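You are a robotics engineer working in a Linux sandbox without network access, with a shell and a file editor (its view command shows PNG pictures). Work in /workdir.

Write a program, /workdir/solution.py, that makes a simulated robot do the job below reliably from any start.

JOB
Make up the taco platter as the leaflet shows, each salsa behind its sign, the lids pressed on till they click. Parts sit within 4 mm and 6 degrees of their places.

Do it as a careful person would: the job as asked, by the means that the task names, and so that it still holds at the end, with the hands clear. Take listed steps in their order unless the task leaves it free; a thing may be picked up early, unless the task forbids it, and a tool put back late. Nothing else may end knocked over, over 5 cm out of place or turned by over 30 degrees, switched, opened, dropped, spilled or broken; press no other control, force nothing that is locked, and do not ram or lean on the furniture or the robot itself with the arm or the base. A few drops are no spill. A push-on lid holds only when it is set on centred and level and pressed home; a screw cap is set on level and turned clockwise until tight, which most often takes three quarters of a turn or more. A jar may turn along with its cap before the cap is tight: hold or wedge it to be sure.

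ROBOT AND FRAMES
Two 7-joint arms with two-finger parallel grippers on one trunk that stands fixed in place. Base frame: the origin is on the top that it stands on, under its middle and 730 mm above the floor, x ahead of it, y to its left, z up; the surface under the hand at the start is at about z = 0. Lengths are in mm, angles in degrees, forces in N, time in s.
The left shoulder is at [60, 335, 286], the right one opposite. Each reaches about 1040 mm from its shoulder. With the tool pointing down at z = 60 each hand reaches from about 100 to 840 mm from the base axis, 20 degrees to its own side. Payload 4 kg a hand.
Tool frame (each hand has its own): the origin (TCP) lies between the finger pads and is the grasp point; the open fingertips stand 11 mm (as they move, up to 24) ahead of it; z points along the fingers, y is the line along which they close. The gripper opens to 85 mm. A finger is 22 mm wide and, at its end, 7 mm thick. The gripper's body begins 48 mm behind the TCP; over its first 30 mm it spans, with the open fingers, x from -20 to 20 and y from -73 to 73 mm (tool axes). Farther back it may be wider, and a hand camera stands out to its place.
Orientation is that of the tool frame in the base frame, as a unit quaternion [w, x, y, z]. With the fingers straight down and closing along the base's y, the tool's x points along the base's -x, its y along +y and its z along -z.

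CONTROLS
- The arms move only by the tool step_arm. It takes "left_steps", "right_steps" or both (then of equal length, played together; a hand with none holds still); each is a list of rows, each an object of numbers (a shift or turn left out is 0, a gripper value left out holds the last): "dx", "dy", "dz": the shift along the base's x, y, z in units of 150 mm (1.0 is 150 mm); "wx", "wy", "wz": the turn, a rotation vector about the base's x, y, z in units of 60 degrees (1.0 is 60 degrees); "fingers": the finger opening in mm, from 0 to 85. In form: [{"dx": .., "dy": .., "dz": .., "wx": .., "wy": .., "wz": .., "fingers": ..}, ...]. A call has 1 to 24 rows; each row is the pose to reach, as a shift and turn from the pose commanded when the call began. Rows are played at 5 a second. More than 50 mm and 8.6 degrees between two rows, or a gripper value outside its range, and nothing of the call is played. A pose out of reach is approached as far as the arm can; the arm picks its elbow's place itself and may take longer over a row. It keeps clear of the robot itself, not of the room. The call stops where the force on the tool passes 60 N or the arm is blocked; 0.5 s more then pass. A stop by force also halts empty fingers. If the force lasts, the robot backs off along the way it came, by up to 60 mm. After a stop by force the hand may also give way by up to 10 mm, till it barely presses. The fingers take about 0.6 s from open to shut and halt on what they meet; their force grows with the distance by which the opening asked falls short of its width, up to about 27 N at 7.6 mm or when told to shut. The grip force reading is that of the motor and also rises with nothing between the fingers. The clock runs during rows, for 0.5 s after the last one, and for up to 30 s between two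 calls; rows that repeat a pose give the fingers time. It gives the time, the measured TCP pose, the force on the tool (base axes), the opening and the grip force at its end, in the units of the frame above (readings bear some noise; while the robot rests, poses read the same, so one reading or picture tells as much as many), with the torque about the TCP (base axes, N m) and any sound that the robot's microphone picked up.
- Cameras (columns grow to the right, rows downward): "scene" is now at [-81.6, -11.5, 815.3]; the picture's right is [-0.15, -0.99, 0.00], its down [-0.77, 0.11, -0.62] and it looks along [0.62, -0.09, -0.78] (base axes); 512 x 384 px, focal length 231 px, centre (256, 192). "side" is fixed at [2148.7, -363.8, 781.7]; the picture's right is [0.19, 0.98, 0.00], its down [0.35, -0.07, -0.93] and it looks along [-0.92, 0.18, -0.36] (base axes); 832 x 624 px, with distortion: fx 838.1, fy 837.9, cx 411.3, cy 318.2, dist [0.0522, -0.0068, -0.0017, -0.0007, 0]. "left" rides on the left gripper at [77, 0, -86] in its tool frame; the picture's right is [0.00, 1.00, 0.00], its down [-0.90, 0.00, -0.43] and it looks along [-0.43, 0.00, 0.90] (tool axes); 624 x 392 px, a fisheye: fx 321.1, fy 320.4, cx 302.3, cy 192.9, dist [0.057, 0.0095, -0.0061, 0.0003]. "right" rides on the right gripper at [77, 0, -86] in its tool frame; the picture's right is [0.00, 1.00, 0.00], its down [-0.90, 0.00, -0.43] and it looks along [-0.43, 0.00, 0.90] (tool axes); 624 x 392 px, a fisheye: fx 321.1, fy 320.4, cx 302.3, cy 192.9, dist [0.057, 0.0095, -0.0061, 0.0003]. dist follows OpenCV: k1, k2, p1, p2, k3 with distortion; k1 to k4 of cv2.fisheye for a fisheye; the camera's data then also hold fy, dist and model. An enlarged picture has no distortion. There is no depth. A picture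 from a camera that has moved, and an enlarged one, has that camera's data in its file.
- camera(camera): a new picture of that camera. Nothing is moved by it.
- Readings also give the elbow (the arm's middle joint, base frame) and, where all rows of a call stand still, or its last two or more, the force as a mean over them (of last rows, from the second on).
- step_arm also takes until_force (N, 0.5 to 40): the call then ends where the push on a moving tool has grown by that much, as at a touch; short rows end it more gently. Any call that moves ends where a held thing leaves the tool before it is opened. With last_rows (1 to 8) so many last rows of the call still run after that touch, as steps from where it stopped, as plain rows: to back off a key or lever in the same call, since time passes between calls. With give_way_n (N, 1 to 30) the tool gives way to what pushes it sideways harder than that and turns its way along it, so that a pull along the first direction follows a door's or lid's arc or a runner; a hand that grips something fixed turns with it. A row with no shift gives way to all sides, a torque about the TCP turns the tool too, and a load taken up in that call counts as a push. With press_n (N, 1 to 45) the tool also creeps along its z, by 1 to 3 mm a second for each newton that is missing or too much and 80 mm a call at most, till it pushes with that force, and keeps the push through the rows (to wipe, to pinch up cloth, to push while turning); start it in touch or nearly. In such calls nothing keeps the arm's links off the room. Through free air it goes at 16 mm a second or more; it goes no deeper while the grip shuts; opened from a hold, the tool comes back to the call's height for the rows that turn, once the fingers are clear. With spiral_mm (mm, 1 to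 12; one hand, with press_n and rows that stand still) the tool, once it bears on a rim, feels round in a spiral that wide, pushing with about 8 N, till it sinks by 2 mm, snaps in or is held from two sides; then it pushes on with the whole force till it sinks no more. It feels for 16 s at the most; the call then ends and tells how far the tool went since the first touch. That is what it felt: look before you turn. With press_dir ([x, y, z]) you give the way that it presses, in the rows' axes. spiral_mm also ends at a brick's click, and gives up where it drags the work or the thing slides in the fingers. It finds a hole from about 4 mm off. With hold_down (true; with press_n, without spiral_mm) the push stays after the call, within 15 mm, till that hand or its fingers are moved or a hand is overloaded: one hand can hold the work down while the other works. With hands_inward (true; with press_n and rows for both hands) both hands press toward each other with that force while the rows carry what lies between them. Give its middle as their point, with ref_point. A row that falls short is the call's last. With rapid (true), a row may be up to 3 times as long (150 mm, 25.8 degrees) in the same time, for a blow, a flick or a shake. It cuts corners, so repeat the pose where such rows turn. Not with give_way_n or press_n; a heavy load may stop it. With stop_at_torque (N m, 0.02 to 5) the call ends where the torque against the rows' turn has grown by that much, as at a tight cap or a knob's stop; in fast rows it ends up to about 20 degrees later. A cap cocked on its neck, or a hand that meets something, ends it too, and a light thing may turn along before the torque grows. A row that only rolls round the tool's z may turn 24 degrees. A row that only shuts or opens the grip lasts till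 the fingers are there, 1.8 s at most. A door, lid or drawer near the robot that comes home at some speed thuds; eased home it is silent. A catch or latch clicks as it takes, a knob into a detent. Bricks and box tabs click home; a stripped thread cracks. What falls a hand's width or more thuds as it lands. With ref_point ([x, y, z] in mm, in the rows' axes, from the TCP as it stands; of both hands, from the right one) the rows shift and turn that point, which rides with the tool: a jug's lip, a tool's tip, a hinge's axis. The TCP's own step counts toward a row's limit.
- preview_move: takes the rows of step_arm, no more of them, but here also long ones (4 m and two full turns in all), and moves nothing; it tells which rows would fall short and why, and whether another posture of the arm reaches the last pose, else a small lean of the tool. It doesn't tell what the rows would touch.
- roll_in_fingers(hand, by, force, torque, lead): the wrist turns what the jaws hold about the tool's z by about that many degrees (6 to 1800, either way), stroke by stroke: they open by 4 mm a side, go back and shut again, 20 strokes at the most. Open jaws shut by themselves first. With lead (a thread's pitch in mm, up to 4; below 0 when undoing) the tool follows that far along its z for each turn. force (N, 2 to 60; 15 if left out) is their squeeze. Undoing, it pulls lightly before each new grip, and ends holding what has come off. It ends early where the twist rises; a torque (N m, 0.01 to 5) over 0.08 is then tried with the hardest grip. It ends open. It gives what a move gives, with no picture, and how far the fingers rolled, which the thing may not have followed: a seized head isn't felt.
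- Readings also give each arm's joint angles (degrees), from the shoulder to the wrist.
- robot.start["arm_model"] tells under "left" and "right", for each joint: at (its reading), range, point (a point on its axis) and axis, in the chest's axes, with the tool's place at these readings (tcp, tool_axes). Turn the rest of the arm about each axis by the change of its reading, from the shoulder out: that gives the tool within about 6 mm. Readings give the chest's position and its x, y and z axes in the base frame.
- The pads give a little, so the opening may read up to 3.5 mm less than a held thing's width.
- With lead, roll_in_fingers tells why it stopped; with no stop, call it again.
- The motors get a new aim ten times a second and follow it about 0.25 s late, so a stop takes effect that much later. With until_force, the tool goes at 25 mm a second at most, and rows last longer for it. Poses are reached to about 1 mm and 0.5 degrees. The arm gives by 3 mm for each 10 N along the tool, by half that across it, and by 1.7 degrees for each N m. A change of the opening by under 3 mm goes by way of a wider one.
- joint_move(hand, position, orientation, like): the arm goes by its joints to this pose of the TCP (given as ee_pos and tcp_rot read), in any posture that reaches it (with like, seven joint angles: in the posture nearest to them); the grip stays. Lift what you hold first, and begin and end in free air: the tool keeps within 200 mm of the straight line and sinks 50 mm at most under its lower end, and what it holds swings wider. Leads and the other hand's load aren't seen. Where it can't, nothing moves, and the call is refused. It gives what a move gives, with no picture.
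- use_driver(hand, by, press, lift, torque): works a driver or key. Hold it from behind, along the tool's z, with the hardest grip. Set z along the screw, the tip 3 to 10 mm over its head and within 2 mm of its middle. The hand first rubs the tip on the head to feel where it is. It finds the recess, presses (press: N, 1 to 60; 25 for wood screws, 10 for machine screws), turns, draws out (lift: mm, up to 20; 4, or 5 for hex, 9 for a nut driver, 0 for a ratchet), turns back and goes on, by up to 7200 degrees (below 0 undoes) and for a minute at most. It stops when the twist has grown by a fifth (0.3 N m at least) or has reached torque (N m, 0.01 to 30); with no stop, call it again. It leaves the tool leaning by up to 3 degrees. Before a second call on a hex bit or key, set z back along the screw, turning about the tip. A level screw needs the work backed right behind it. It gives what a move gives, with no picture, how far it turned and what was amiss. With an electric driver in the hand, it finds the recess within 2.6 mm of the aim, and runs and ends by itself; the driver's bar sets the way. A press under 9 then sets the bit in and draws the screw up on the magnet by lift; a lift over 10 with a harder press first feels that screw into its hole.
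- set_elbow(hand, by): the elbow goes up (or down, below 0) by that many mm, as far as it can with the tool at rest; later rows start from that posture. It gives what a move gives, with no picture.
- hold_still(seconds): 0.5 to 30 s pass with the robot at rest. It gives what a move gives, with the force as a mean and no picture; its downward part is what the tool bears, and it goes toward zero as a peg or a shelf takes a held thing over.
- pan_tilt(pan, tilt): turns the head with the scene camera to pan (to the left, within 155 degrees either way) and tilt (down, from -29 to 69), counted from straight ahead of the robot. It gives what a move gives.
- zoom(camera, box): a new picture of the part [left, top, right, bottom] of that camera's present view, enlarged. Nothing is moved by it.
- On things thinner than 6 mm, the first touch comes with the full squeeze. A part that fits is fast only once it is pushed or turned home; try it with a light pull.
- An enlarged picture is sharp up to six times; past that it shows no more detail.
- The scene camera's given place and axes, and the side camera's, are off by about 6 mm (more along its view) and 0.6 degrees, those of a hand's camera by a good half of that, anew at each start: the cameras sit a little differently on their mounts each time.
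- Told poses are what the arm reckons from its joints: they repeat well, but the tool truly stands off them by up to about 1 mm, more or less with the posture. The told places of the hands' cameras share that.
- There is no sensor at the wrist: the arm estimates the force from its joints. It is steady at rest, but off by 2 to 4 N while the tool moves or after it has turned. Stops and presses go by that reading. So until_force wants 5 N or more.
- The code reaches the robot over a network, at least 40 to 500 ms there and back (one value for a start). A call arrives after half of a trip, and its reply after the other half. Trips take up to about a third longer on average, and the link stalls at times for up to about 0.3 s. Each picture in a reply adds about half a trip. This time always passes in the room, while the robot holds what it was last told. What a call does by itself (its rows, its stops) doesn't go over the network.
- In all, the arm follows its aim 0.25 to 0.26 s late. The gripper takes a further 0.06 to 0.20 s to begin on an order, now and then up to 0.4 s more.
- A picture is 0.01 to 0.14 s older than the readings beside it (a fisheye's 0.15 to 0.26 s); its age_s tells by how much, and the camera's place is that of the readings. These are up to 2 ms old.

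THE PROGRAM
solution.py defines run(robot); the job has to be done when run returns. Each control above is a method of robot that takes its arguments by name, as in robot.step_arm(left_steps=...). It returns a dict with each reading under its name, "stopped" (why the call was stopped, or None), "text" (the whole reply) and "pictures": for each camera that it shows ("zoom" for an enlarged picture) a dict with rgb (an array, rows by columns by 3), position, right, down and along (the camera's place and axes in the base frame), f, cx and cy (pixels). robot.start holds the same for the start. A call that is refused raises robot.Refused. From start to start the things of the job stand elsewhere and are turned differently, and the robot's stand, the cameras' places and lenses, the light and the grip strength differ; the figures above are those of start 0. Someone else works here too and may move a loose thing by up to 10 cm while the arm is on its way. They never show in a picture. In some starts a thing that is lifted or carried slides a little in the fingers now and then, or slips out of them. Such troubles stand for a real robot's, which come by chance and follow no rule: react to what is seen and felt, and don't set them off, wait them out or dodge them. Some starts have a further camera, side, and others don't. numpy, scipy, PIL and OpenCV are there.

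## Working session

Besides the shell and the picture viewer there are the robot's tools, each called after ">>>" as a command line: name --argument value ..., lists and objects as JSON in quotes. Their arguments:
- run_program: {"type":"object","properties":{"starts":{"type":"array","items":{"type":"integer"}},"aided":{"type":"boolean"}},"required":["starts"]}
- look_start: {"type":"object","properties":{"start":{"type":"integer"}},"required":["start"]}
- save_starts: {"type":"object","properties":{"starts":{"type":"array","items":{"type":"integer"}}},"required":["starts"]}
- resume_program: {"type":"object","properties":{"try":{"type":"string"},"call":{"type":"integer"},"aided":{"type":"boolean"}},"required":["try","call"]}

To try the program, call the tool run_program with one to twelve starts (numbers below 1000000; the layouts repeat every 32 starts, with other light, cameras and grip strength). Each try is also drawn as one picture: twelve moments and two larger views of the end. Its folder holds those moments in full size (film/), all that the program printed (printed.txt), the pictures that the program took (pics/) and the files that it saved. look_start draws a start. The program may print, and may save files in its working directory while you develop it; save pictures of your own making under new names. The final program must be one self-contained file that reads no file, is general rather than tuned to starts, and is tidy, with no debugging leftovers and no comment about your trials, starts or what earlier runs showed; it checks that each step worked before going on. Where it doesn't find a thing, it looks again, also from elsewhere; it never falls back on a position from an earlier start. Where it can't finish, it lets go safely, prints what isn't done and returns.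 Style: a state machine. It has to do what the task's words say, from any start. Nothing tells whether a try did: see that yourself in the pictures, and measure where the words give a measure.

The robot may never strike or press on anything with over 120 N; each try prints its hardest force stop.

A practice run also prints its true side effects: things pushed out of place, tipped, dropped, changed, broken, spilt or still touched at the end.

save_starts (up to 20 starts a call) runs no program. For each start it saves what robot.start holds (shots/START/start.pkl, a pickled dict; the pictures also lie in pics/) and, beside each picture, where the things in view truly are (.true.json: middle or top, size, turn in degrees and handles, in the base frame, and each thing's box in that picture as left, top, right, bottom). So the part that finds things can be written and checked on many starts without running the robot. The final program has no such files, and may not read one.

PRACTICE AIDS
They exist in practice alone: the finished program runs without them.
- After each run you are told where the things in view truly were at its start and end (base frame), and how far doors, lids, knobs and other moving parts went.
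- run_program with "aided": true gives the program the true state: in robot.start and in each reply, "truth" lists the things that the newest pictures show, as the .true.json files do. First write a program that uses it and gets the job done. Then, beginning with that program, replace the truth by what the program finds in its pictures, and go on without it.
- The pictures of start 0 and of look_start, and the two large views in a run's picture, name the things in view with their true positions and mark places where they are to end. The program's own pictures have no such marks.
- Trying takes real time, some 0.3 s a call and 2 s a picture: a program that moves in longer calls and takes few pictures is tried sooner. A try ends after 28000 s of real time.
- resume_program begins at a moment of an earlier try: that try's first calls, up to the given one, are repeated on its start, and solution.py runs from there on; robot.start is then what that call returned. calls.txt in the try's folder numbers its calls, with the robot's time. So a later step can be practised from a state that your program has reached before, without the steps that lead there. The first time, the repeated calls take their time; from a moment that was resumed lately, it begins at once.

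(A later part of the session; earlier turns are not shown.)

```bash
cd /workdir; cat src/g_grips.py src/h_porter.py
```

```text
# ---------------------------------------------------------------- choosing how to hold a thing

CRUISE = 96.0


class Place:
    """Where a thing is to rest: an offset from a landmark, which is another place or the board.

    `lip` is how far above its seat the thing first meets what guides it in.
    """

    def __init__(self, name, kind, offset, lip, landmark=None):
        self.name, self.kind, self.offset, self.lip, self.landmark = name, kind, offset, lip, landmark
        self.thing = None

    def pose(self, world):
        return (world.board if self.landmark is None else self.landmark.thing.pose) @ self.offset


def stopover(world, kind, pose):
    return Place("stopover", kind, inverse(world.board) @ pose, SLOT_HEIGHT)


class Grip:
    """One way to take a thing and set it down: `hold` is the tool's pose in the thing's frame.

    The spins turn that frame about its own axis; the gaps are the fingers' room on either side.
    """

    def __init__(self, cost, hand, hold, take, put):
        self.cost, self.hand, self.hold = cost, hand, hold
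        (self.take_spin, self.take_gap), (self.put_spin, self.put_gap) = take, put


def hold_on(kind, contact, lean):
    """The tool's pose on a thing, with the pads' lowest corner at its floor and close under the contact."""
    rotation = aimed(0.0, lean)
    sin, cos, way = np.sin(np.radians(abs(lean))), np.cos(np.radians(lean)), 1.0 if lean >= 0 else -1.0
    depth = (contact[2] - kind.floor - 11 * sin) / cos
    ahead = max(depth * sin - 11 * cos, -2.5 * cos / max(sin, 1e-6))
    corner = np.array([contact[0] + way * ahead, contact[1], kind.floor])
    return frame(corner - rotation @ (-way * 11, 0, tip_depth(kind.width)), rotation)


def over(tool, load=None):
    """The tool raised until its fingers and its load clear everything that stands on the bench."""
    points = np.array([(x, y, 24.0) for x in (-11, 11) for y in (-45, 45)])
    lowest = carry(tool, points if load is None else np.vstack([points, load]))[:, 2].min()
    return shifted(tool, max(CRUISE - lowest, 12.0) * Z)


def rate(hand, tool, width, load, solids):
    """The cost of gripping or letting go at a tool pose, and the gap that the fingers can open by."""
    high = over(tool, load)
    strain = max(hand.strain(tool), hand.strain(high))
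    if strain > 1:
        return np.inf, 0.0
    ramp = [shifted(tool, rise * Z) for rise in (0, 10, 22, 40)] + [high]
    fixed = np.vstack([carry_balls(tool, gripper_balls(width)), hand.arm_balls(tool), hand.arm_balls(high)])
    best = (np.inf, 0.0)
    for gap in (9.0, 6.0, 3.5):
        body = gripper_balls(width + 2 * gap)
        room = clearance(solids, np.vstack([fixed] + [carry_balls(pose, body) for pose in ramp]), 4.0)
        if room > -3:
            best = min(best, (6 * strain ** 2 + 0.35 * (9 - gap) + 0.7 * (4 - room) ** 2, gap))
        if room >= 4:
            break
    return best


def plan_grip(hands, thing, target, solids, failed=()):
    """The best grip by which one hand can bring a thing to a pose, or None; it shuns grips like the failed ones."""
    kind, best = thing.kind, None
    leans = np.linspace(-kind.most_lean, kind.most_lean, 2 * int(kind.most_lean / 5) + 1)
    for lean, contact, hand in itertools.product(sorted(leans, key=abs), kind.grip_at, hands):
        hold = hold_on(kind, contact, lean)
        load = carry(inverse(hold), kind.corners)
        base = 6 * (lean / kind.most_lean) ** 2 + 0.04 * max(0.0, -lean)
        base += sum(2.0 for grip in failed if grip.hand is hand and angle_apart(grip.hold, hold) < 8)

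        def ranked(pose, spins, bound):
            options = []
            for degrees in spins:
                tool = pose @ spin(degrees) @ hold
                slant = angle_between(tool[:3, 2], -Z)
                ease = 0.006 * abs(hand.twist(tool)) + (slant / 40) ** 2 + 20 * tool[2, 1] ** 2
                ease += 0.04 * max(0.0, 12 - hand.slope(shifted(tool, 90 * Z)))
                options.append((ease + 6 * hand.strain(tool) ** 2, ease, degrees, tool))
            found = (bound, None)
            for least, ease, degrees, tool in sorted(options, key=lambda option: option[0]):
                if least < found[0]:
                    cost, gap = rate(hand, tool, kind.width, load, solids)
                    found = min(found, (cost + ease, (degrees, gap)), key=lambda option: option[0])
            return found

        for spins in [[degrees] for degrees in kind.spins()] if kind in SIGNS.values() else [kind.spins()]:
            bound = (best.cost if best else 60.0) - base
            put_cost, put = ranked(target, spins, bound) if bound > 0 else (0.0, None)
            take_cost, take = ranked(thing.pose, spins, bound - put_cost) if put else (0.0, None)
            if take:
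                best = Grip(base + put_cost + take_cost, hand, hold, take, put)
    return best


def bare_spots(world, kind, clutter, solids):
    """Poses in which a thing can rest on the bare mat, the roomiest first and none much like another."""
    found = []
    for x, y in itertools.product(np.arange(MAT[0][0] + 45, MAT[0][1] - 40, 20), np.arange(MAT[1][0] + 50, MAT[1][1] - 45, 20)):
        point = world.on_bench(x, y, MAT_TOP)
        inside = np.all((point[:2] > clutter[:, :2].min(0)) & (point[:2] < clutter[:, :2].max(0)))
        if inside and clearance(solids, np.r_[point[:2], MAT_TOP + 12, 0.0][None]) > 5:
            near = clutter[np.linalg.norm(clutter[:, :2] - point[:2], axis=1) < kind.radius + 50]
            for attitude in kind.attitudes(kind.tilts()[0], 45.0):
                pose = frame(point, world.board[:3, :3]) @ attitude
                room = clearance(Thing(kind, pose).solids(), near, 45.0) if len(near) else 45.0
                found += [(room - 0.02 * abs(y), pose)] * (room > 10)
    spots = []
    for _, pose in sorted(found, key=lambda option: -option[0]):
        if all(np.linalg.norm(pose[:3, 3] - spot[:3, 3]) > 90 or angle_apart(pose, spot) > 20 for spot in spots):
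            spots.append(pose)
    return spots


def platter(order):
    """The places of the platter, in the order of the leaflet's steps."""
    rack = Place("rack", RACK, frame((*RACK_AT, 0)), PIN_HEIGHT)
    rail = Place("rail", RAIL, frame((*RAIL_AT, 0)), PIN_HEIGHT)
    tacos = [Place(f"taco {k + 1}", TACO, frame((0, y, 3)), 28.0, rack) for k, y in enumerate(VALLEYS[::-1])]
    limes = [Place(f"lime {k + 1}", LIME, frame((x, y, 0)), 7.0) for k, (x, y) in enumerate(RINGS[::-1])]
    cups = [Place(f"{colour} cup", CUPS[colour], frame((0, y, 0)), 14.0, rail) for colour, y in zip(order, STATIONS)]
    lids = [Place(f"lid of the {cup.name}", LID, frame((0, 0, LID_SEAT)), 9.0, cup) for cup in cups]
    signs = [Place(f"{colour} sign", SIGNS[colour], frame((SLOT_X, y, 0)), SLOT_HEIGHT) for colour, y in zip(order, STATIONS)]
    return [rack, rail] + tacos + limes + cups + lids + signs


# ---------------------------------------------------------------- taking and placing

def misfit(thing, seat):
    """How far a thing is from a seat, as a share of what is accepted."""
    pose = thing.kind.turned_like(thing.pose, seat)
    shift = np.linalg.norm(carry(pose, thing.kind.middle) - carry(seat, thing.kind.middle))
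    return max(shift / 3.0, angle_apart(pose, seat) / 4.0)


class Porter:
    """Carries one thing to one place. `held` is its pose in the tool frame while it is gripped."""

    def __init__(self, scout, thing, place, grip, failed):
        self.scout, self.world, self.hand = scout, scout.world, grip.hand
        self.thing, self.kind, self.place, self.grip, self.failed = thing, thing.kind, place, grip, failed
        self.held = self.origin = self.seat = None

    @property
    def load(self):
        return carry(self.held, self.kind.corners)

    @property
    def holding(self):
        return self.held is not None and self.kind.width - self.kind.squeeze + 1.2 < self.hand.opening < self.kind.width + 4

    def approach(self):
        """Measures the thing from two sides and ends above it, with the grip that suits it then."""
        thing, kind, world, hand = self.thing, self.kind, self.world, self.hand
        self.scout.engage(hand)
        lean, yaw = lean_and_yaw((thing.pose @ spin(self.grip.take_spin) @ self.grip.hold)[:3, :3])
        leans = np.clip(-lean[1], -10, 30) + np.array([0, -12, 12])
        world.travel(hand, world.vantage(hand, thing.middle, 190 + 0.6 * kind.radius, [yaw], leans, 14.0), fingers=85)
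        far = hand.look(thing.surroundings(30))
        measure(thing, [far], world)
        for _ in range(3):
            grip = plan_grip([hand], thing, self.place.pose(world), world.solids(thing), self.failed)
            if grip is None:
                raise Setback(f"the {kind.title} cannot be gripped as planned")
            self.grip, planned = grip, thing.pose
            hand.set_fingers(kind.width + 2 * grip.take_gap)
            world.travel(hand, over(thing.pose @ spin(grip.take_spin) @ grip.hold))
            measure(thing, [far, hand.look(thing.surroundings(15))], world)
            if misfit(thing, planned) < 2.5:
                break
        self.origin = thing.pose = thing.pose @ spin(grip.take_spin)

    def take(self):
        thing, kind, hand = self.thing, self.kind, self.hand
        goal = thing.pose @ self.grip.hold
        hand.move(over(goal))
        if hand.feel(7.0, (goal, 5.0)) and hand.tool[2, 3] > goal[2, 3] + 3:
            raise Setback(f"the fingers met something at the {kind.title}")
        hand.trim(goal)
        shot = self.world.masked(hand.look(thing.surroundings(10)), thing)
        if edge_support(kind.outline, [shot], fit(kind.outline, [shot], thing.pose, (2, 2, 2, 2, 2, 2), (3, 2, 1.5, 1)))[0] < 0.25:
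            raise Setback(f"the {kind.title} is not between the fingers")
        hand.set_fingers(kind.width - kind.squeeze)
        self.held = inverse(hand.tool) @ thing.pose
        self.held[1, 3] = inverse(self.grip.hold)[1, 3]
        self.check_grip()
        self.rise(self.load)
        self.check_grip()

    def check_grip(self):
        if not self.holding:
            raise Setback(f"the {self.kind.title} is not in the grip")

    def rise(self, load=None):
        hand = self.hand
        start, clear = hand.tool, shifted(hand.tool, 18 * Z)
        top = shifted(clear, max(1.0, over(start, load)[2, 3] - clear[2, 3]) * Z)
        hand.run(hand.between(start, clear, 7.0) + hand.between(clear, top, 20.0))

    def see_load(self, shot):
        """Finds how the thing sits in the fingers, in which it may have slid."""
        outline, start, axes = self.kind.gripped(self.hand.opening), shot.tool @ self.held, shot.tool[:3, :3]
        options = []
        for spread, reaches, doubt in (((0.6, 0.5, 0.5, 0.4, 0.5, 0.5), (1.5, 1, 1), 0.0),
                                       ((2, 0.5, 3, 1.0, 5, 1.0), (4, 3, 2, 1.5, 1, 1), 0.04),
                                       ((8, 0.5, 8, 1.0, 14, 1.0), (12, 10, 8, 6, 4, 3, 2, 1.5, 1, 1), 0.1)):
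            pose = fit(outline, [shot], start, spread, reaches, axes)
            options.append((edge_support(outline, [shot], pose)[0] - doubt, pose))
        support, pose = max(options, key=lambda option: option[0])
        if support < 0.25:
            raise Setback(f"the {self.kind.title} sits badly in the fingers")
        self.held, self.thing.pose = inverse(shot.tool) @ pose, pose

    def see_place(self, shots):
        """Finds the place anew from its landmark, as this camera sees it from here."""
        world, landmark = self.world, self.place.landmark and self.place.landmark.thing
        outline, start = (landmark.kind.outline, landmark.pose) if landmark else (BOARD, world.board)
        shots = [world.masked(shot, landmark, self.thing) for shot in shots]
        for shot in shots:
            shot.blinds += [solid.planes for solid in Thing(self.kind, shot.tool @ self.held).solids() if self.kind is not LID]
        pose = fit(outline, shots, start, (2, 2, 0.7, 0.15, 0.15, 0.5), (3, 2, 1.5, 1, 0.8))
        support, count = edge_support(outline, shots, pose)
        if count > 40 and support < 0.25 and self.place.name != "stopover":
            raise Setback(f"the place of the {self.place.name} is not seen where it was")
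        return pose @ self.place.offset

    def hover(self):
        """Brings the thing close above its seat, by what the camera shows of both."""
        thing, hand, shots = self.thing, self.hand, []
        for _ in range(4):
            self.check_grip()
            shots.append(hand.look(np.vstack([Thing(self.kind, pose).surroundings(45) for pose in (self.seat, hand.tool @ self.held)])))
            self.see_load(shots[-1])
            self.seat = self.see_place(shots[-2:]) @ spin(self.grip.put_spin)
            self.held = inverse(shots[-1].tool) @ self.kind.turned_like(thing.pose, self.seat)
            goal = shifted(self.seat @ inverse(self.held), (self.place.lip + 4) * Z)
            off = np.linalg.norm(carry(shots[-1].tool, self.load) - carry(goal, self.load), axis=1).max()
            if off > 0.5:
                hand.move(goal, pace=15.0)
                hand.trim(goal)
            if off < 1.2:
                break

    def put(self):
        """Carries the thing over and lowers it until it is felt to rest in its seat."""
        hand, world = self.hand, self.world
        self.seat = self.place.pose(world) @ spin(self.grip.put_spin)
        world.travel(hand, over(self.seat @ inverse(self.held), self.load), load=self.load, ignored=[self.thing])
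        for _ in range(3):
            self.hover()
            goal, hand.rig.sounds = self.seat @ inverse(self.held), ""
            hand.feel(5.5, (shifted(goal, 3 * Z), 3.0), (shifted(goal, -6 * Z), 1.2))
            self.check_grip()
            if hand.tool[2, 3] - goal[2, 3] < min(0.55 * self.place.lip, 6.0) and self.press_home(goal):
                return
            hand.move(shifted(goal, (self.place.lip + 4) * Z), pace=6.0)
        raise Setback(f"the {self.kind.title} does not go into its place")

    def press_home(self, goal):
        """Presses a lid until it clicks; other things need no pressing."""
        hand = self.hand
        if self.kind is not LID or self.place.landmark is None:
            return True
        for force in (8.0, 14.0, 22.0, 32.0):
            if "snap" not in hand.rig.sounds and "click" not in hand.rig.sounds:
                hand.feel(force, (shifted(goal, -(3 + 0.45 * force) * Z), 1.5))
        return "snap" in hand.rig.sounds or "click" in hand.rig.sounds

    def let_go(self):
        hand = self.hand
        if self.held is not None:
            self.thing.pose, self.held = hand.tool @ self.held, None
            hand.set_fingers(max(hand.opening + 6, self.kind.width + 2 * self.grip.put_gap))
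        self.rise()

    def release(self):
        """Lets go and returns whether the thing is seen to stay in its seat."""
        thing, hand = self.thing, self.hand
        self.let_go()
        thing.pose = thing.seat = self.kind.turned_like(self.seat, self.place.pose(self.world))
        measure(thing, [hand.look(thing.surroundings(25))], self.world)
        return misfit(thing, self.seat) < 1

    def put_back(self):
        """Sets the thing down where it was taken."""
        hand, goal = self.hand, self.origin @ inverse(self.held)
        self.rise(self.load)
        self.world.travel(hand, over(goal, self.load), load=self.load, ignored=[self.thing])
        hand.trim(over(goal, self.load))
        hand.feel(5.5, (shifted(goal, 14 * Z), 5.0), (shifted(goal, -6 * Z), 2.0))
        self.let_go()

    def set_down(self):
        """Lowers the thing onto whatever is under it."""
        hand = self.hand
        hand.feel(5.5, (shifted(hand.tool, -(carry(hand.tool, self.load)[:, 2].min() + 4) * Z), 4.0))
        self.let_go()


# A taco on its side, in the frame of FALLEN[TACO]: the edge on which it rolls, and its upper rim.
TACO_HEEL, TACO_RIM = np.array([0, 25.5, 10.6]), np.array([0, -25.5, 44.0])
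ROLL_OPENING = 50.0


def plan_roll(hands, thing, solids):
    """A hand and the tool poses by which one finger, hooked over its upper rim, rolls a taco upright."""
    heel, axis = carry(thing.pose, TACO_HEEL), -thing.pose[:3, 0]
    back = unit(np.cross(axis, Z))
    rims = [heel + turn(axis, angle) @ (carry(thing.pose, TACO_RIM) - heel) for angle in range(0, 67, 3)]
    tips = np.array([rims[0] + 25 * Z - 14 * back, rims[0] - 14 * back] + rims) + 1.5 * back - 9 * Z
    tips[1:, 2] = np.maximum.accumulate(tips[1:, 2])
    options = []
    for hand, way in itertools.product(hands, (-1, 1)):
        rotation = aimed(azimuth(way * axis))
        poses = [frame(tip + back * ROLL_OPENING / 2 + tip_depth(ROLL_OPENING) * Z, rotation) for tip in tips]
        strain = max(hand.strain(pose) for pose in (over(poses[0]), poses[1], poses[-1]))
        room = clearance(solids, np.vstack([carry_balls(pose, gripper_balls(ROLL_OPENING)) for pose in poses[1::4]]))
        options += [(strain + 0.001 * abs(hand.twist(poses[0])), hand, poses)] * int(strain < 0.9 and room > 3)
    return min(options, key=lambda option: option[0])[1:] if options else None


def rolled(thing):
    """The taco as it will stand after the roll."""
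    heel = carry(thing.pose, TACO_HEEL)
    pose = frame(heel) @ frame(rotation=turn(-thing.pose[:3, 0], 78)) @ frame(-heel) @ thing.pose @ thing.kind.own
    return Thing(TACO, pose)
```

```bash
cd /workdir; cat src/i_job.py; cat harness.py t_job.py; cat edit.py lk.py sh.py
```

```text
# ---------------------------------------------------------------- the job

class State(enum.Enum):
    SURVEY = enum.auto()
    CHOOSE = enum.auto()
    SEARCH = enum.auto()
    APPROACH = enum.auto()
    TAKE = enum.auto()
    PUT = enum.auto()
    RELEASE = enum.auto()
    ROLL = enum.auto()
    RECOVER = enum.auto()
    INSPECT = enum.auto()
    FINISH = enum.auto()
    DONE = enum.auto()


class Job:
    """The state machine: each state is a method that returns the next state."""
    MOST_SETBACKS, MOST_INSPECTIONS = 9, 3

    def __init__(self, robot):
        self.rig = Rig(robot)
        self.hands = list(self.rig.hands.values())
        self.scout = Scout(self.rig)
        self.places, self.place, self.porter, self.lost_at = [], None, None, None
        self.setbacks, self.failed_grips = collections.Counter(), collections.defaultdict(list)
        self.inspections = 0
        self.state = State.SURVEY

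    @property
    def world(self):
        return self.scout.world

    def run(self):
        while self.state is not State.DONE:
            try:
                self.state = getattr(self, self.state.name.lower())()
            except Setback as setback:
                print(f"Setback in {self.state.name}: {setback}.")
                self.state = self.after_setback()

    def after_setback(self):
        self.setbacks[self.place] += 1
        return State.FINISH if self.setbacks[self.place] > self.MOST_SETBACKS else State.RECOVER

    def survey(self):
        scout = self.scout
        if scout.world is None:
            scout.find_bench()
        for hand in self.hands:
            if hand not in scout.calibrated:
                scout.calibrate(hand)
        if scout.order is None:
            scout.read_leaflet(self.hands[-1 - self.setbacks[None] % 2])
        scout.take_stock(SURVEY_YAWS[0])
        if any(scout.missing(kind) for kind, _ in KIT):
            scout.take_stock(SURVEY_YAWS[1])
        self.places = platter(scout.order)
        return State.CHOOSE

    def choose(self):
        """Picks the next place, the thing for it and the way to bring it there."""
        self.porter, self.place = None, next((place for place in self.places if place.thing is None), None)
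        if self.place is None:
            return State.INSPECT
        target = self.place.pose(self.world)
        loose = [thing for thing in self.world.things if thing.kind is self.place.kind and thing.place is None]
        loose.sort(key=lambda thing: np.linalg.norm(thing.middle - target[:3, 3]) + 1000 * self.scout.doubt(thing) + 5 * thing.tilt)
        if not loose:
            return State.SEARCH
        for route in (self.direct_route, self.route_by_stopover):
            for thing in loose:
                self.porter = route(thing, target)
                if self.porter:
                    return State.APPROACH
        self.lost_at = loose[0].middle
        self.world.forget(loose[0])
        raise Setback(f"no hand can bring the {self.place.kind.title} to its place")

    def leg(self, thing, place):
        failed = self.failed_grips[self.place]
        grip = plan_grip(self.hands, thing, place.pose(self.world), self.world.solids(thing), failed)
        return grip and Porter(self.scout, thing, place, grip, failed)

    def direct_route(self, thing, target):
        return self.leg(thing, self.place)

    def route_by_stopover(self, thing, target):
        """The first leg of a way by a spot where the thing changes hands or grips, or is set upright."""
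        world, kind, solids = self.world, thing.kind, self.world.solids(thing)
        if kind in SIGNS.values():
            slots = [place.pose(world) for place in self.places if place.kind in SIGNS.values() and place.thing is None]
            return self.first_leg(thing, slots, lambda pose: plan_grip(self.hands, Thing(kind, pose), target, solids))
        side = np.sign(thing.middle[1] - world.board[1, 3])
        for clutter in map(self.scout.clutter, (side, -side)):
            porter = None
            if thing.tilt < 60 or kind is not TACO:
                porter = self.first_leg(thing, bare_spots(world, kind, clutter, solids)[:6],
                                        lambda pose: plan_grip(self.hands, Thing(kind, pose), target, solids))
            if porter is None and thing.tilt >= 60 and kind in FALLEN:
                thing.fall()
                porter = self.first_leg(thing, bare_spots(world, thing.kind, clutter, solids)[:40],
                                        lambda pose: self.way_on(Thing(FALLEN[kind], pose), target, solids))
                if porter is None:
                    thing.restore()
            if porter:
                return porter
        return None

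    def way_on(self, fallen, target, solids):
        """The grip that takes a fallen thing on from a stopover."""
        if fallen.kind.proper is TACO:
            upright = rolled(fallen)
            clear = self.world.vacant(upright, solids) and plan_roll(self.hands, fallen, solids)
            return clear and plan_grip(self.hands, upright, target, solids)
        fallen.restore()
        return plan_grip(self.hands, fallen, target, solids)

    def first_leg(self, thing, spots, onward):
        options = []
        for pose in spots:
            porter = self.leg(thing, stopover(self.world, thing.kind, pose))
            second = porter and onward(pose)
            if second:
                options.append((porter.grip.cost + second.cost + len(options), porter))
            if len(options) == 3:
                break
        return min(options, key=lambda option: option[0])[1] if options else None

    def search(self):
        """Looks for the missing thing near where it was lost, then over the whole bench from several sides."""
        scout, kind = self.scout, self.place.kind
        lost_at, self.lost_at = self.lost_at, None
        if lost_at is not None:
            scout.look_round(lost_at)
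        if scout.missing(kind):
            scout.take_stock(SURVEY_YAWS[self.setbacks[self.place] % len(SURVEY_YAWS)])
        if not any(thing.kind is kind and thing.place is None for thing in self.world.things):
            raise Setback(f"the {kind.title} is not in sight")
        return State.CHOOSE

    def approach(self):
        self.porter.approach()
        return State.TAKE

    def take(self):
        self.porter.take()
        return State.PUT

    def put(self):
        self.porter.put()
        return State.RELEASE

    def release(self):
        porter, thing = self.porter, self.porter.thing
        seated = porter.release()
        if porter.place is self.place:
            if not seated:
                print(f"The {thing.kind.title} is off its place and is set anew.")
                self.setbacks[self.place] += 1
                return State.CHOOSE if self.setbacks[self.place] <= self.MOST_SETBACKS else State.FINISH
            self.place.thing, thing.place = thing, self.place
        elif thing.kind is FALLEN[TACO]:
            return State.ROLL
        thing.restore()
        return State.CHOOSE

    def roll(self):
        thing, world = self.porter.thing, self.world
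        plan = plan_roll(self.hands, thing, world.solids(thing))
        if plan is None:
            raise Setback("there is no room to roll the taco upright")
        hand, poses = plan
        self.scout.engage(hand)
        hand.set_fingers(ROLL_OPENING)
        world.travel(hand, over(poses[0]))
        hand.feel(9.0, *((pose, 5.0) for pose in poses))
        hand.move(over(hand.tool), pace=12.0)
        thing.kind, thing.pose, thing.seat = TACO, rolled(thing).pose, None
        measure(thing, [hand.look(thing.surroundings(40))], world)
        if thing.tilt > 30:
            raise Setback("the taco did not stay upright")
        return State.CHOOSE

    def recover(self):
        """Frees the hand, putting back what it holds, and strikes off the thing so that it is sought anew."""
        porter, self.porter = self.porter, None
        if porter:
            self.failed_grips[self.place].append(porter.grip)
            self.free_hand(porter)
            self.lost_at = porter.thing.middle
            self.world.forget(porter.thing)
        elif self.scout.working:
            self.scout.back_off()
        if not self.places:
            return State.SURVEY
        return State.CHOOSE if self.lost_at is None else State.SEARCH

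    @staticmethod
    def free_hand(porter):
        for remedy in (porter.put_back, porter.set_down):
            if porter.holding:
                try:
                    remedy()
                except Setback as setback:
                    print(f"Setback while setting the {porter.kind.title} down: {setback}.")
        try:
            porter.let_go()
        except Setback as setback:
            print(f"Setback while letting go: {setback}.")

    def inspect(self):
        """Looks the platter over and reopens each place whose thing is seen to be off."""
        self.inspections += 1
        world, covered = self.world, [place.landmark for place in self.places]
        for y in (-85.0, 85.0):
            shot = self.scout.view_area(world.on_bench(15, y, 50), (135, 110), 290.0, (-20, 0, 20))
            board = fit(BOARD, [world.masked(shot)], world.board, (2, 2, 0.7, 0.15, 0.15, 0.5), (3, 2, 1.5, 1, 0.8))
            shot.told = world.board @ inverse(board) @ shot.told
            for place in self.places:
                if place.thing and place not in covered and carry(inverse(world.board), place.thing.middle)[1] * y > 0:
                    self.reopen_if_off(place, shot)
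        undone = any(place.thing is None for place in self.places)
        return State.CHOOSE if undone and self.inspections <= self.MOST_INSPECTIONS else State.FINISH

    def reopen_if_off(self, place, shot):
        thing = place.thing
        try:
            measure(thing, [shot], self.world)
        except Setback:
            self.world.forget(thing)
            self.lost_at = thing.middle
        if thing not in self.world.things or misfit(thing, place.pose(self.world)) > 1.25:
            print(f"The {place.name} is off its place.")
            place.thing = thing.place = None

    def finish(self):
        if self.porter:
            self.free_hand(self.porter)
        for hand in self.hands if self.world else ():
            try:
                self.scout.park(hand)
            except Setback as setback:
                print(f"Setback while parking: {setback}.")
        undone = [place.name for place in self.places if place.thing is None] if self.places else ["the whole platter"]
        print(f"Not done: {', '.join(undone)}." if undone else "The platter is made up.")
        return State.DONE


def run(robot):
    Job(robot).run()
# ---- dev harness (never in the final program)
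import pickle, time, glob, os, io, sys
np.set_printoptions(suppress=True,precision=2,linewidth=220)
_kk=lambda k:(k.name+'F'*isinstance(k,Fallen),k.colour)
_KINDS={_kk(k):k for k in [k for k,_ in KIT]+list(FALLEN.values())}
_DEV={'n':0,'k':0}
def _reduce(self): return (_mk,(type(self).__name__,),self.__dict__)
def _key(r): return '%.1f_%.1f_%.1f'%(r['t'],r['left_ee_pos'][0],r['right_ee_pos'][1])
def _freeze(o,seen):
    if isinstance(o,Kind): return ('K',*_kk(o))
    if o is _DEV['robot']: return ('R',)
    if isinstance(o,Shot): o._blurred={}
    if type(o).__name__ in globals() and type(o) is globals()[type(o).__name__] and hasattr(o,'__dict__') and not isinstance(o,(type,Exception)):
        if hasattr(type(o),'__members__'): return ('E',type(o).__name__,o.name)
        if id(o) in seen: return ('ref',id(o))
        seen.add(id(o)); return ('O',type(o).__name__,id(o),{k:_freeze(v,seen) for k,v in o.__dict__.items() if k not in('pictures',)})
    if isinstance(o,dict): return ('D',type(o).__name__,[(_freeze(k,seen),_freeze(v,seen)) for k,v in o.items() if k not in ('pictures','truth')])
    if isinstance(o,(list,tuple,set)): return ('L',type(o).__name__,[_freeze(v,seen) for v in o])
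    if callable(o) or isinstance(o,Exception): return ('V',None)
    return ('V',o)
def _thaw(f,made):
    if f[0]=='K': return _KINDS[f[1],f[2]]
    if f[0]=='R': return _DEV['robot']
    if f[0]=='E': return globals()[f[1]][f[2]]
    if f[0]=='ref': return made[f[1]]
    if f[0]=='O':
        o=made[f[2]]=object.__new__(globals()[f[1]]); o.__dict__.update({k:_thaw(v,made) for k,v in f[3].items()}); return o
    if f[0]=='D':
        import collections
        return (collections.Counter if f[1]=='Counter' else dict)({_thaw(k,made):_thaw(v,made) for k,v in f[2]})
    if f[0]=='L': return {'list':list,'tuple':tuple,'set':set}[f[1]](_thaw(v,made) for v in f[2])
    return f[1]
def checkpoint(obj,rig,label=''):
    pickle.dump((_DEV['n'],_freeze(obj,set())),open('ck_%s.pkl'%_key(rig.readings),'wb')); print('== ck call',_DEV['n'],'t',round(rig.readings['t']),label,flush=True)
def restore(robot):
    _DEV['robot']=robot
    if robot.start['t']<0.5: return None
    me=np.array([float(v) for v in _key(robot.start).split('_')])
    c=sorted((round(float(np.abs(np.array([float(v) for v in f.split('ck_')[1][:-4].split('_')])-me).sum()),1),-os.path.getmtime(f),f) for f in glob.glob('/workdir/runs/*/ck_*.pkl'))
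    fs=[c[0][2]]; print('restored',c[0][0],fs[0],me)
    _DEV['n'],f=pickle.load(open(fs[-1],'rb')); return _thaw(f,{})
_call=Rig.call
def _logged(self,control,**a):
    try: r=_call(self,control,**a)
    except Exception as e: dbg('  refused',control,e); raise
    _DEV['n']+=1
    if r.get('truth'): _DEV['truth']=r['truth']
    if control not in('zoom','camera'):
        side=a.get('hand') or ('left' if 'left_steps' in a else 'right')
        extra=[l for l in r['text'].splitlines() if any(w in l.lower() for w in('sound','click','thud','crack','heard'))]
        with open('log.txt','a') as f: print(_DEV['n'],round(r.get('t',0),1),control,side[0],len(a.get(side+'_steps',())),{k:v for k,v in a.items() if 'steps' not in k and k not in('position','orientation','like','hand')},r.get(side+'_ee_pos'),'F',r.get(side+'_wrist_force'),'w',r.get(side+'_width'),r.get(side+'_finger_force'),'elb',np.round(r.get(side+'_elbow',0)),'j',np.round(r.get(side+'_joint angles',0)),r['stopped'],extra,file=f)
        if control=='joint_move': dbg('  unwound',_DEV['n'],np.round(r.get(side+'_joint angles',0)))
        if r['stopped'] and 'until_force' not in a or r.get('heard'): dbg('  call',_DEV['n'],r['stopped'],r.get('heard'))
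    return r
Rig.call=_logged
_look=Hand.look
def _looked(self,points=None):
    s=_look(self,points); s.id=_DEV['n']
    pickle.dump(dict(side=self.side,tool=s.tool,opening=self.opening,mount=self.mount.copy(),gains=self.gains,joints=self.reading('joint angles'),elbow=self.reading('elbow'),truth=_DEV.get('truth')),open('pics/%03d.look'%s.id if os.path.isdir('pics') else 'look%03d.look'%s.id,'wb')); return s
Hand.look=_looked
def mark(shot,outline,pose,color=(255,0,255)):
    imgs=_DEV.setdefault('imgs',{})
    if shot.id not in imgs:
        if len(imgs)>6: imgs.pop(min(imgs))
        imgs[shot.id]=np.clip(shot.rgb,0,255).astype(np.uint8)[:,:,::-1].copy()
    img=imgs[shot.id]; W=carry(pose,outline.point[outline.showing(carry(inverse(pose),shot.camera[:3,3]))])
    if len(W): W=W[unblocked(shot,W)]
    for u in shot.project(W): cv2.circle(img,tuple(int(v) for v in np.round(u*8)),9,color,-1,cv2.LINE_AA,3)
    cv2.imwrite('m%04d.jpg'%shot.id,img,[1,90])
def six(m): return np.r_[m[:3,3],rotation_vector(m[:3,:3])]
def vs_truth(thing):
    T=_DEV.get('truth') or []
    if not T or thing.kind is LID: return ''
    t=min(T,key=lambda t:np.linalg.norm(np.array(t['centre'])-thing.middle))
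    return 'truth %s d=%s tilt %.1f/%s'%(t['name'],(thing.middle-t['centre']).round(1),thing.tilt,t['tilt'])
def dbg(*a):
    with open('dbg.txt','a') as f: print(*a,file=f)
def vs_truth(thing):
    T=_DEV.get('truth') or []
    if not T or thing.kind is LID: return ''
    t=min(T,key=lambda t:np.linalg.norm(np.array(t['centre'])-thing.middle))
    return '| %s d=%s tilt %.1f/%s'%(t['name'],(thing.middle-t['centre']).round(1),thing.tilt,t['tilt'])
def _wrap():
    global measure
    m,sl,sp,ph,cg=measure,Porter.see_load,Porter.see_place,Porter.press_home,Porter.take
    def measure(thing,shots,world):
        b=thing.pose.copy()
        pickle.dump((_kk(thing.kind),b,thing.seat,[s.id for s in shots],world.board,[(_kk(t.kind),t.pose) for t in world.things if t is not thing]),open('in%04d_m%d.pkl'%(shots[-1].id,world.things.index(thing) if thing in world.things else 99),'wb'))
        try: return m(thing,shots,world)
        finally:
            s=world.masked(shots[-1],thing); mark(s,thing.kind.outline,thing.pose)
            dbg('  measure',s.id,thing.kind.title,six(inverse(b)@thing.pose).round(1),'merit %.2f'%judge(thing.kind,[s],thing.pose),vs_truth(thing))
    def see_load(self,shot):
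        b=self.held.copy()
        pickle.dump((_kk(self.kind),b),open('in%04d_l.pkl'%shot.id,'wb'))
        try: sl(self,shot)
        finally:
            o=self.kind.gripped(self.hand.opening); p=shot.tool@self.held; mark(shot,o,p)
            dbg('  load',shot.id,six(inverse(b)@self.held).round(1),'sup %.2f'%edge_support(o,[shot],p)[0],vs_truth(self.thing))
    def see_place(self,shots):
        place=self.place; r=sp(self,shots); l=place.landmark.thing if place.landmark else None; o=l.kind.outline if l else BOARD
        s=self.world.masked(shots[-1],l,self.thing); mark(s,o,r@inverse(place.offset),(0,255,0))
        dbg('  place',six(inverse(place.pose(self.world))@r).round(1),np.round(edge_support(o,[s],r@inverse(place.offset)),2)); return r
    def press_home(self,goal):
        a=step_between(goal,self.hand.tool)[:3].round(1); f=self.hand.force; r=ph(self,goal); dbg('  seated',a,f,step_between(goal,self.hand.tool)[:3].round(1),self.hand.rig.sounds,r); return r
    def take(self):
        g=self.grip; dbg('  grip',g.hand.side,'lean',-lean_and_yaw(g.hold[:3,:3])[0][1].round(),'cost %.1f'%g.cost,g.take_spin,g.put_spin,g.take_gap,g.put_gap,self.place.name)
        try: cg(self)
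        finally: dbg('  width',self.hand.opening,self.hand.reading('finger_force'))
    Porter.see_load,Porter.see_place,Porter.press_home,Porter.take=see_load,see_place,press_home,take
    for st in State:
        if st is State.DONE: continue
        def w(self,f=getattr(Job,st.name.lower()),st=st):
            if st in (State.CHOOSE,State.ROLL,State.PUT,State.RELEASE,State.INSPECT):
                pickle.dump((_DEV['n'],_freeze(self,set())),open('ck_%s.pkl'%_key(self.rig.readings),'wb'))
            t0=time.process_time(); n=_DEV['n']; t=self.rig.readings['t']
            if st is not State.CHOOSE: dbg(st.name,'@',n,'t',round(t))
            try: return f(self)
            except Setback as e: dbg('  SETBACK',e); print(self.place and self.place.name,'@',_DEV['n'],end=': '); raise
            finally:
                _DEV['cpu']=_DEV.get('cpu',0)+time.process_time()-t0
                if st is State.CHOOSE: dbg('CHOOSE @',n,'t',round(t),self.place and self.place.name,'cpu %.1f'%(time.process_time()-t0))
                if st in(State.SURVEY,State.SEARCH) and self.world:
                    dbg('  board',self.world.board[:3,3].round(1),self.scout.order,[h.mount[:3,3].round(1) for h in self.hands])
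                    for th in self.world.things:
                        if st is State.SURVEY or th.kind is self.place.kind: dbg('   ',th.kind.title,th.middle.round(),round(th.tilt),vs_truth(th))
        setattr(Job,st.name.lower(),w)
_wrap()
def run(robot):
    w0=time.time(); job=restore(robot)
    if job:
        job.rig.readings.update(robot.start)
        for h in job.hands: h.aim=h.tool
        job.failed_grips=collections.defaultdict(list,job.failed_grips)
    else: job=Job(robot)
    try: job.run()
    finally: print('t',round(job.rig.readings['t']),'calls',_DEV['n'],'cpu',round(_DEV.get('cpu',0)),'real',round(time.time()-w0),'MB',__import__('resource').getrusage(0).ru_maxrss//1024)
def sub(f,a,b,n=1):
    s=open(f).read(); assert a in s,(f,a); open(f,'w').write(s.replace(a,b) if n==0 else s.replace(a,b,n))
def between(f,a,b,new):
    s=open(f).read(); i=s.index(a); j=s.index(b,i) if b else len(s); open(f,'w').write(s[:i]+new+s[j:])
from geofit import *
np.set_printoptions(suppress=True,precision=2,linewidth=200)
def shot_of(run,i,blinds=True):
    f=glob.glob(f'{run}/pics/{i:03d}_*.png')[0]
    d=pickle.load(open((glob.glob(f'{run}/pics/{i:03d}.look')+glob.glob(f'{run}/look{i:03d}.look'))[0],'rb'))
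    s=Shot(loadpic(f),d['mount'],d['gains']); s.tool=d['tool']; s.id=i; s.opening=d['opening']; s.side=d['side']
    if blinds: s.blinds=[hull_planes(carry(s.tool,h)) for h in gripper_hulls(s.opening+3.4,1.2)]
    return s
def shot_of(run,i,blinds=True):
    import json
    looks=sorted(glob.glob(f'{run}/pics/*.look'),key=lambda f:int(f.split('/')[-1][:-5]))
    pics=sorted([f for f in glob.glob(f'{run}/pics/*.png') if 'scene' not in f and 'side' not in f],key=lambda f:int(f.split('/')[-1].split('_')[0]))[-len(looks):]
    k=[int(f.split('/')[-1][:-5]) for f in looks].index(i); d=pickle.load(open(looks[k],'rb'))
    s=Shot(loadpic(pics[k]),d['mount'],d['gains']); s.tool=d['tool']; s.id=i; s.opening=d['opening']; s.side=d['side']
    assert abs(np.linalg.norm(s.told[:3,3]-s.tool[:3,3])-115.4)<3,(pics[k],looks[k])
    if blinds: s.blinds=[hull_planes(carry(s.tool,h)) for h in gripper_hulls(s.opening+3.4,1.2)]
    return s

_so=shot_of
def shot_of(run,i,blinds=True):
    s=_so(run,i,False); st=pickle.load(open('shots/%d/start.pkl'%(int(run.split('start')[1])%32),'rb'))
    if not hasattr(shot_of,'c'): shot_of.c={}
    if (run,s.side) not in shot_of.c:
        ids=[int(f.split('/')[-1][:-5]) for f in glob.glob(f'{run}/pics/*.look')]; L=[]
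        for j in sorted(ids)[::max(1,len(ids)//40)]:
            q=_so(run,j,False)
            if q.side==s.side: L.append(inverse(q.tool)@q.told)
        shot_of.c[run,s.side]=frame(np.median([m[:3,3] for m in L],0),Rotation.from_matrix([m[:3,:3] for m in L]).mean().as_matrix())
    s.tool=s.told@inverse(shot_of.c[run,s.side])
    if blinds: s.blinds=[hull_planes(carry(s.tool,h)) for h in gripper_hulls(s.opening+3.4,1.2)]
    return s
from lk import *
from montage import montage
import os
R=sys.argv[1]; ims=[]; ids=[int(a) for a in sys.argv[4:]]
for i in ids:
    f=f'{R}/m{i:04d}.jpg'
    ims.append(cv2.imread(f) if os.path.exists(f) else np.clip(shot_of(R,i).rgb,0,255).astype(np.uint8)[:,:,::-1].copy())
montage(ims,'view/a.png',int(sys.argv[2]),float(sys.argv[3]),labels=[str(i) for i in ids])
```

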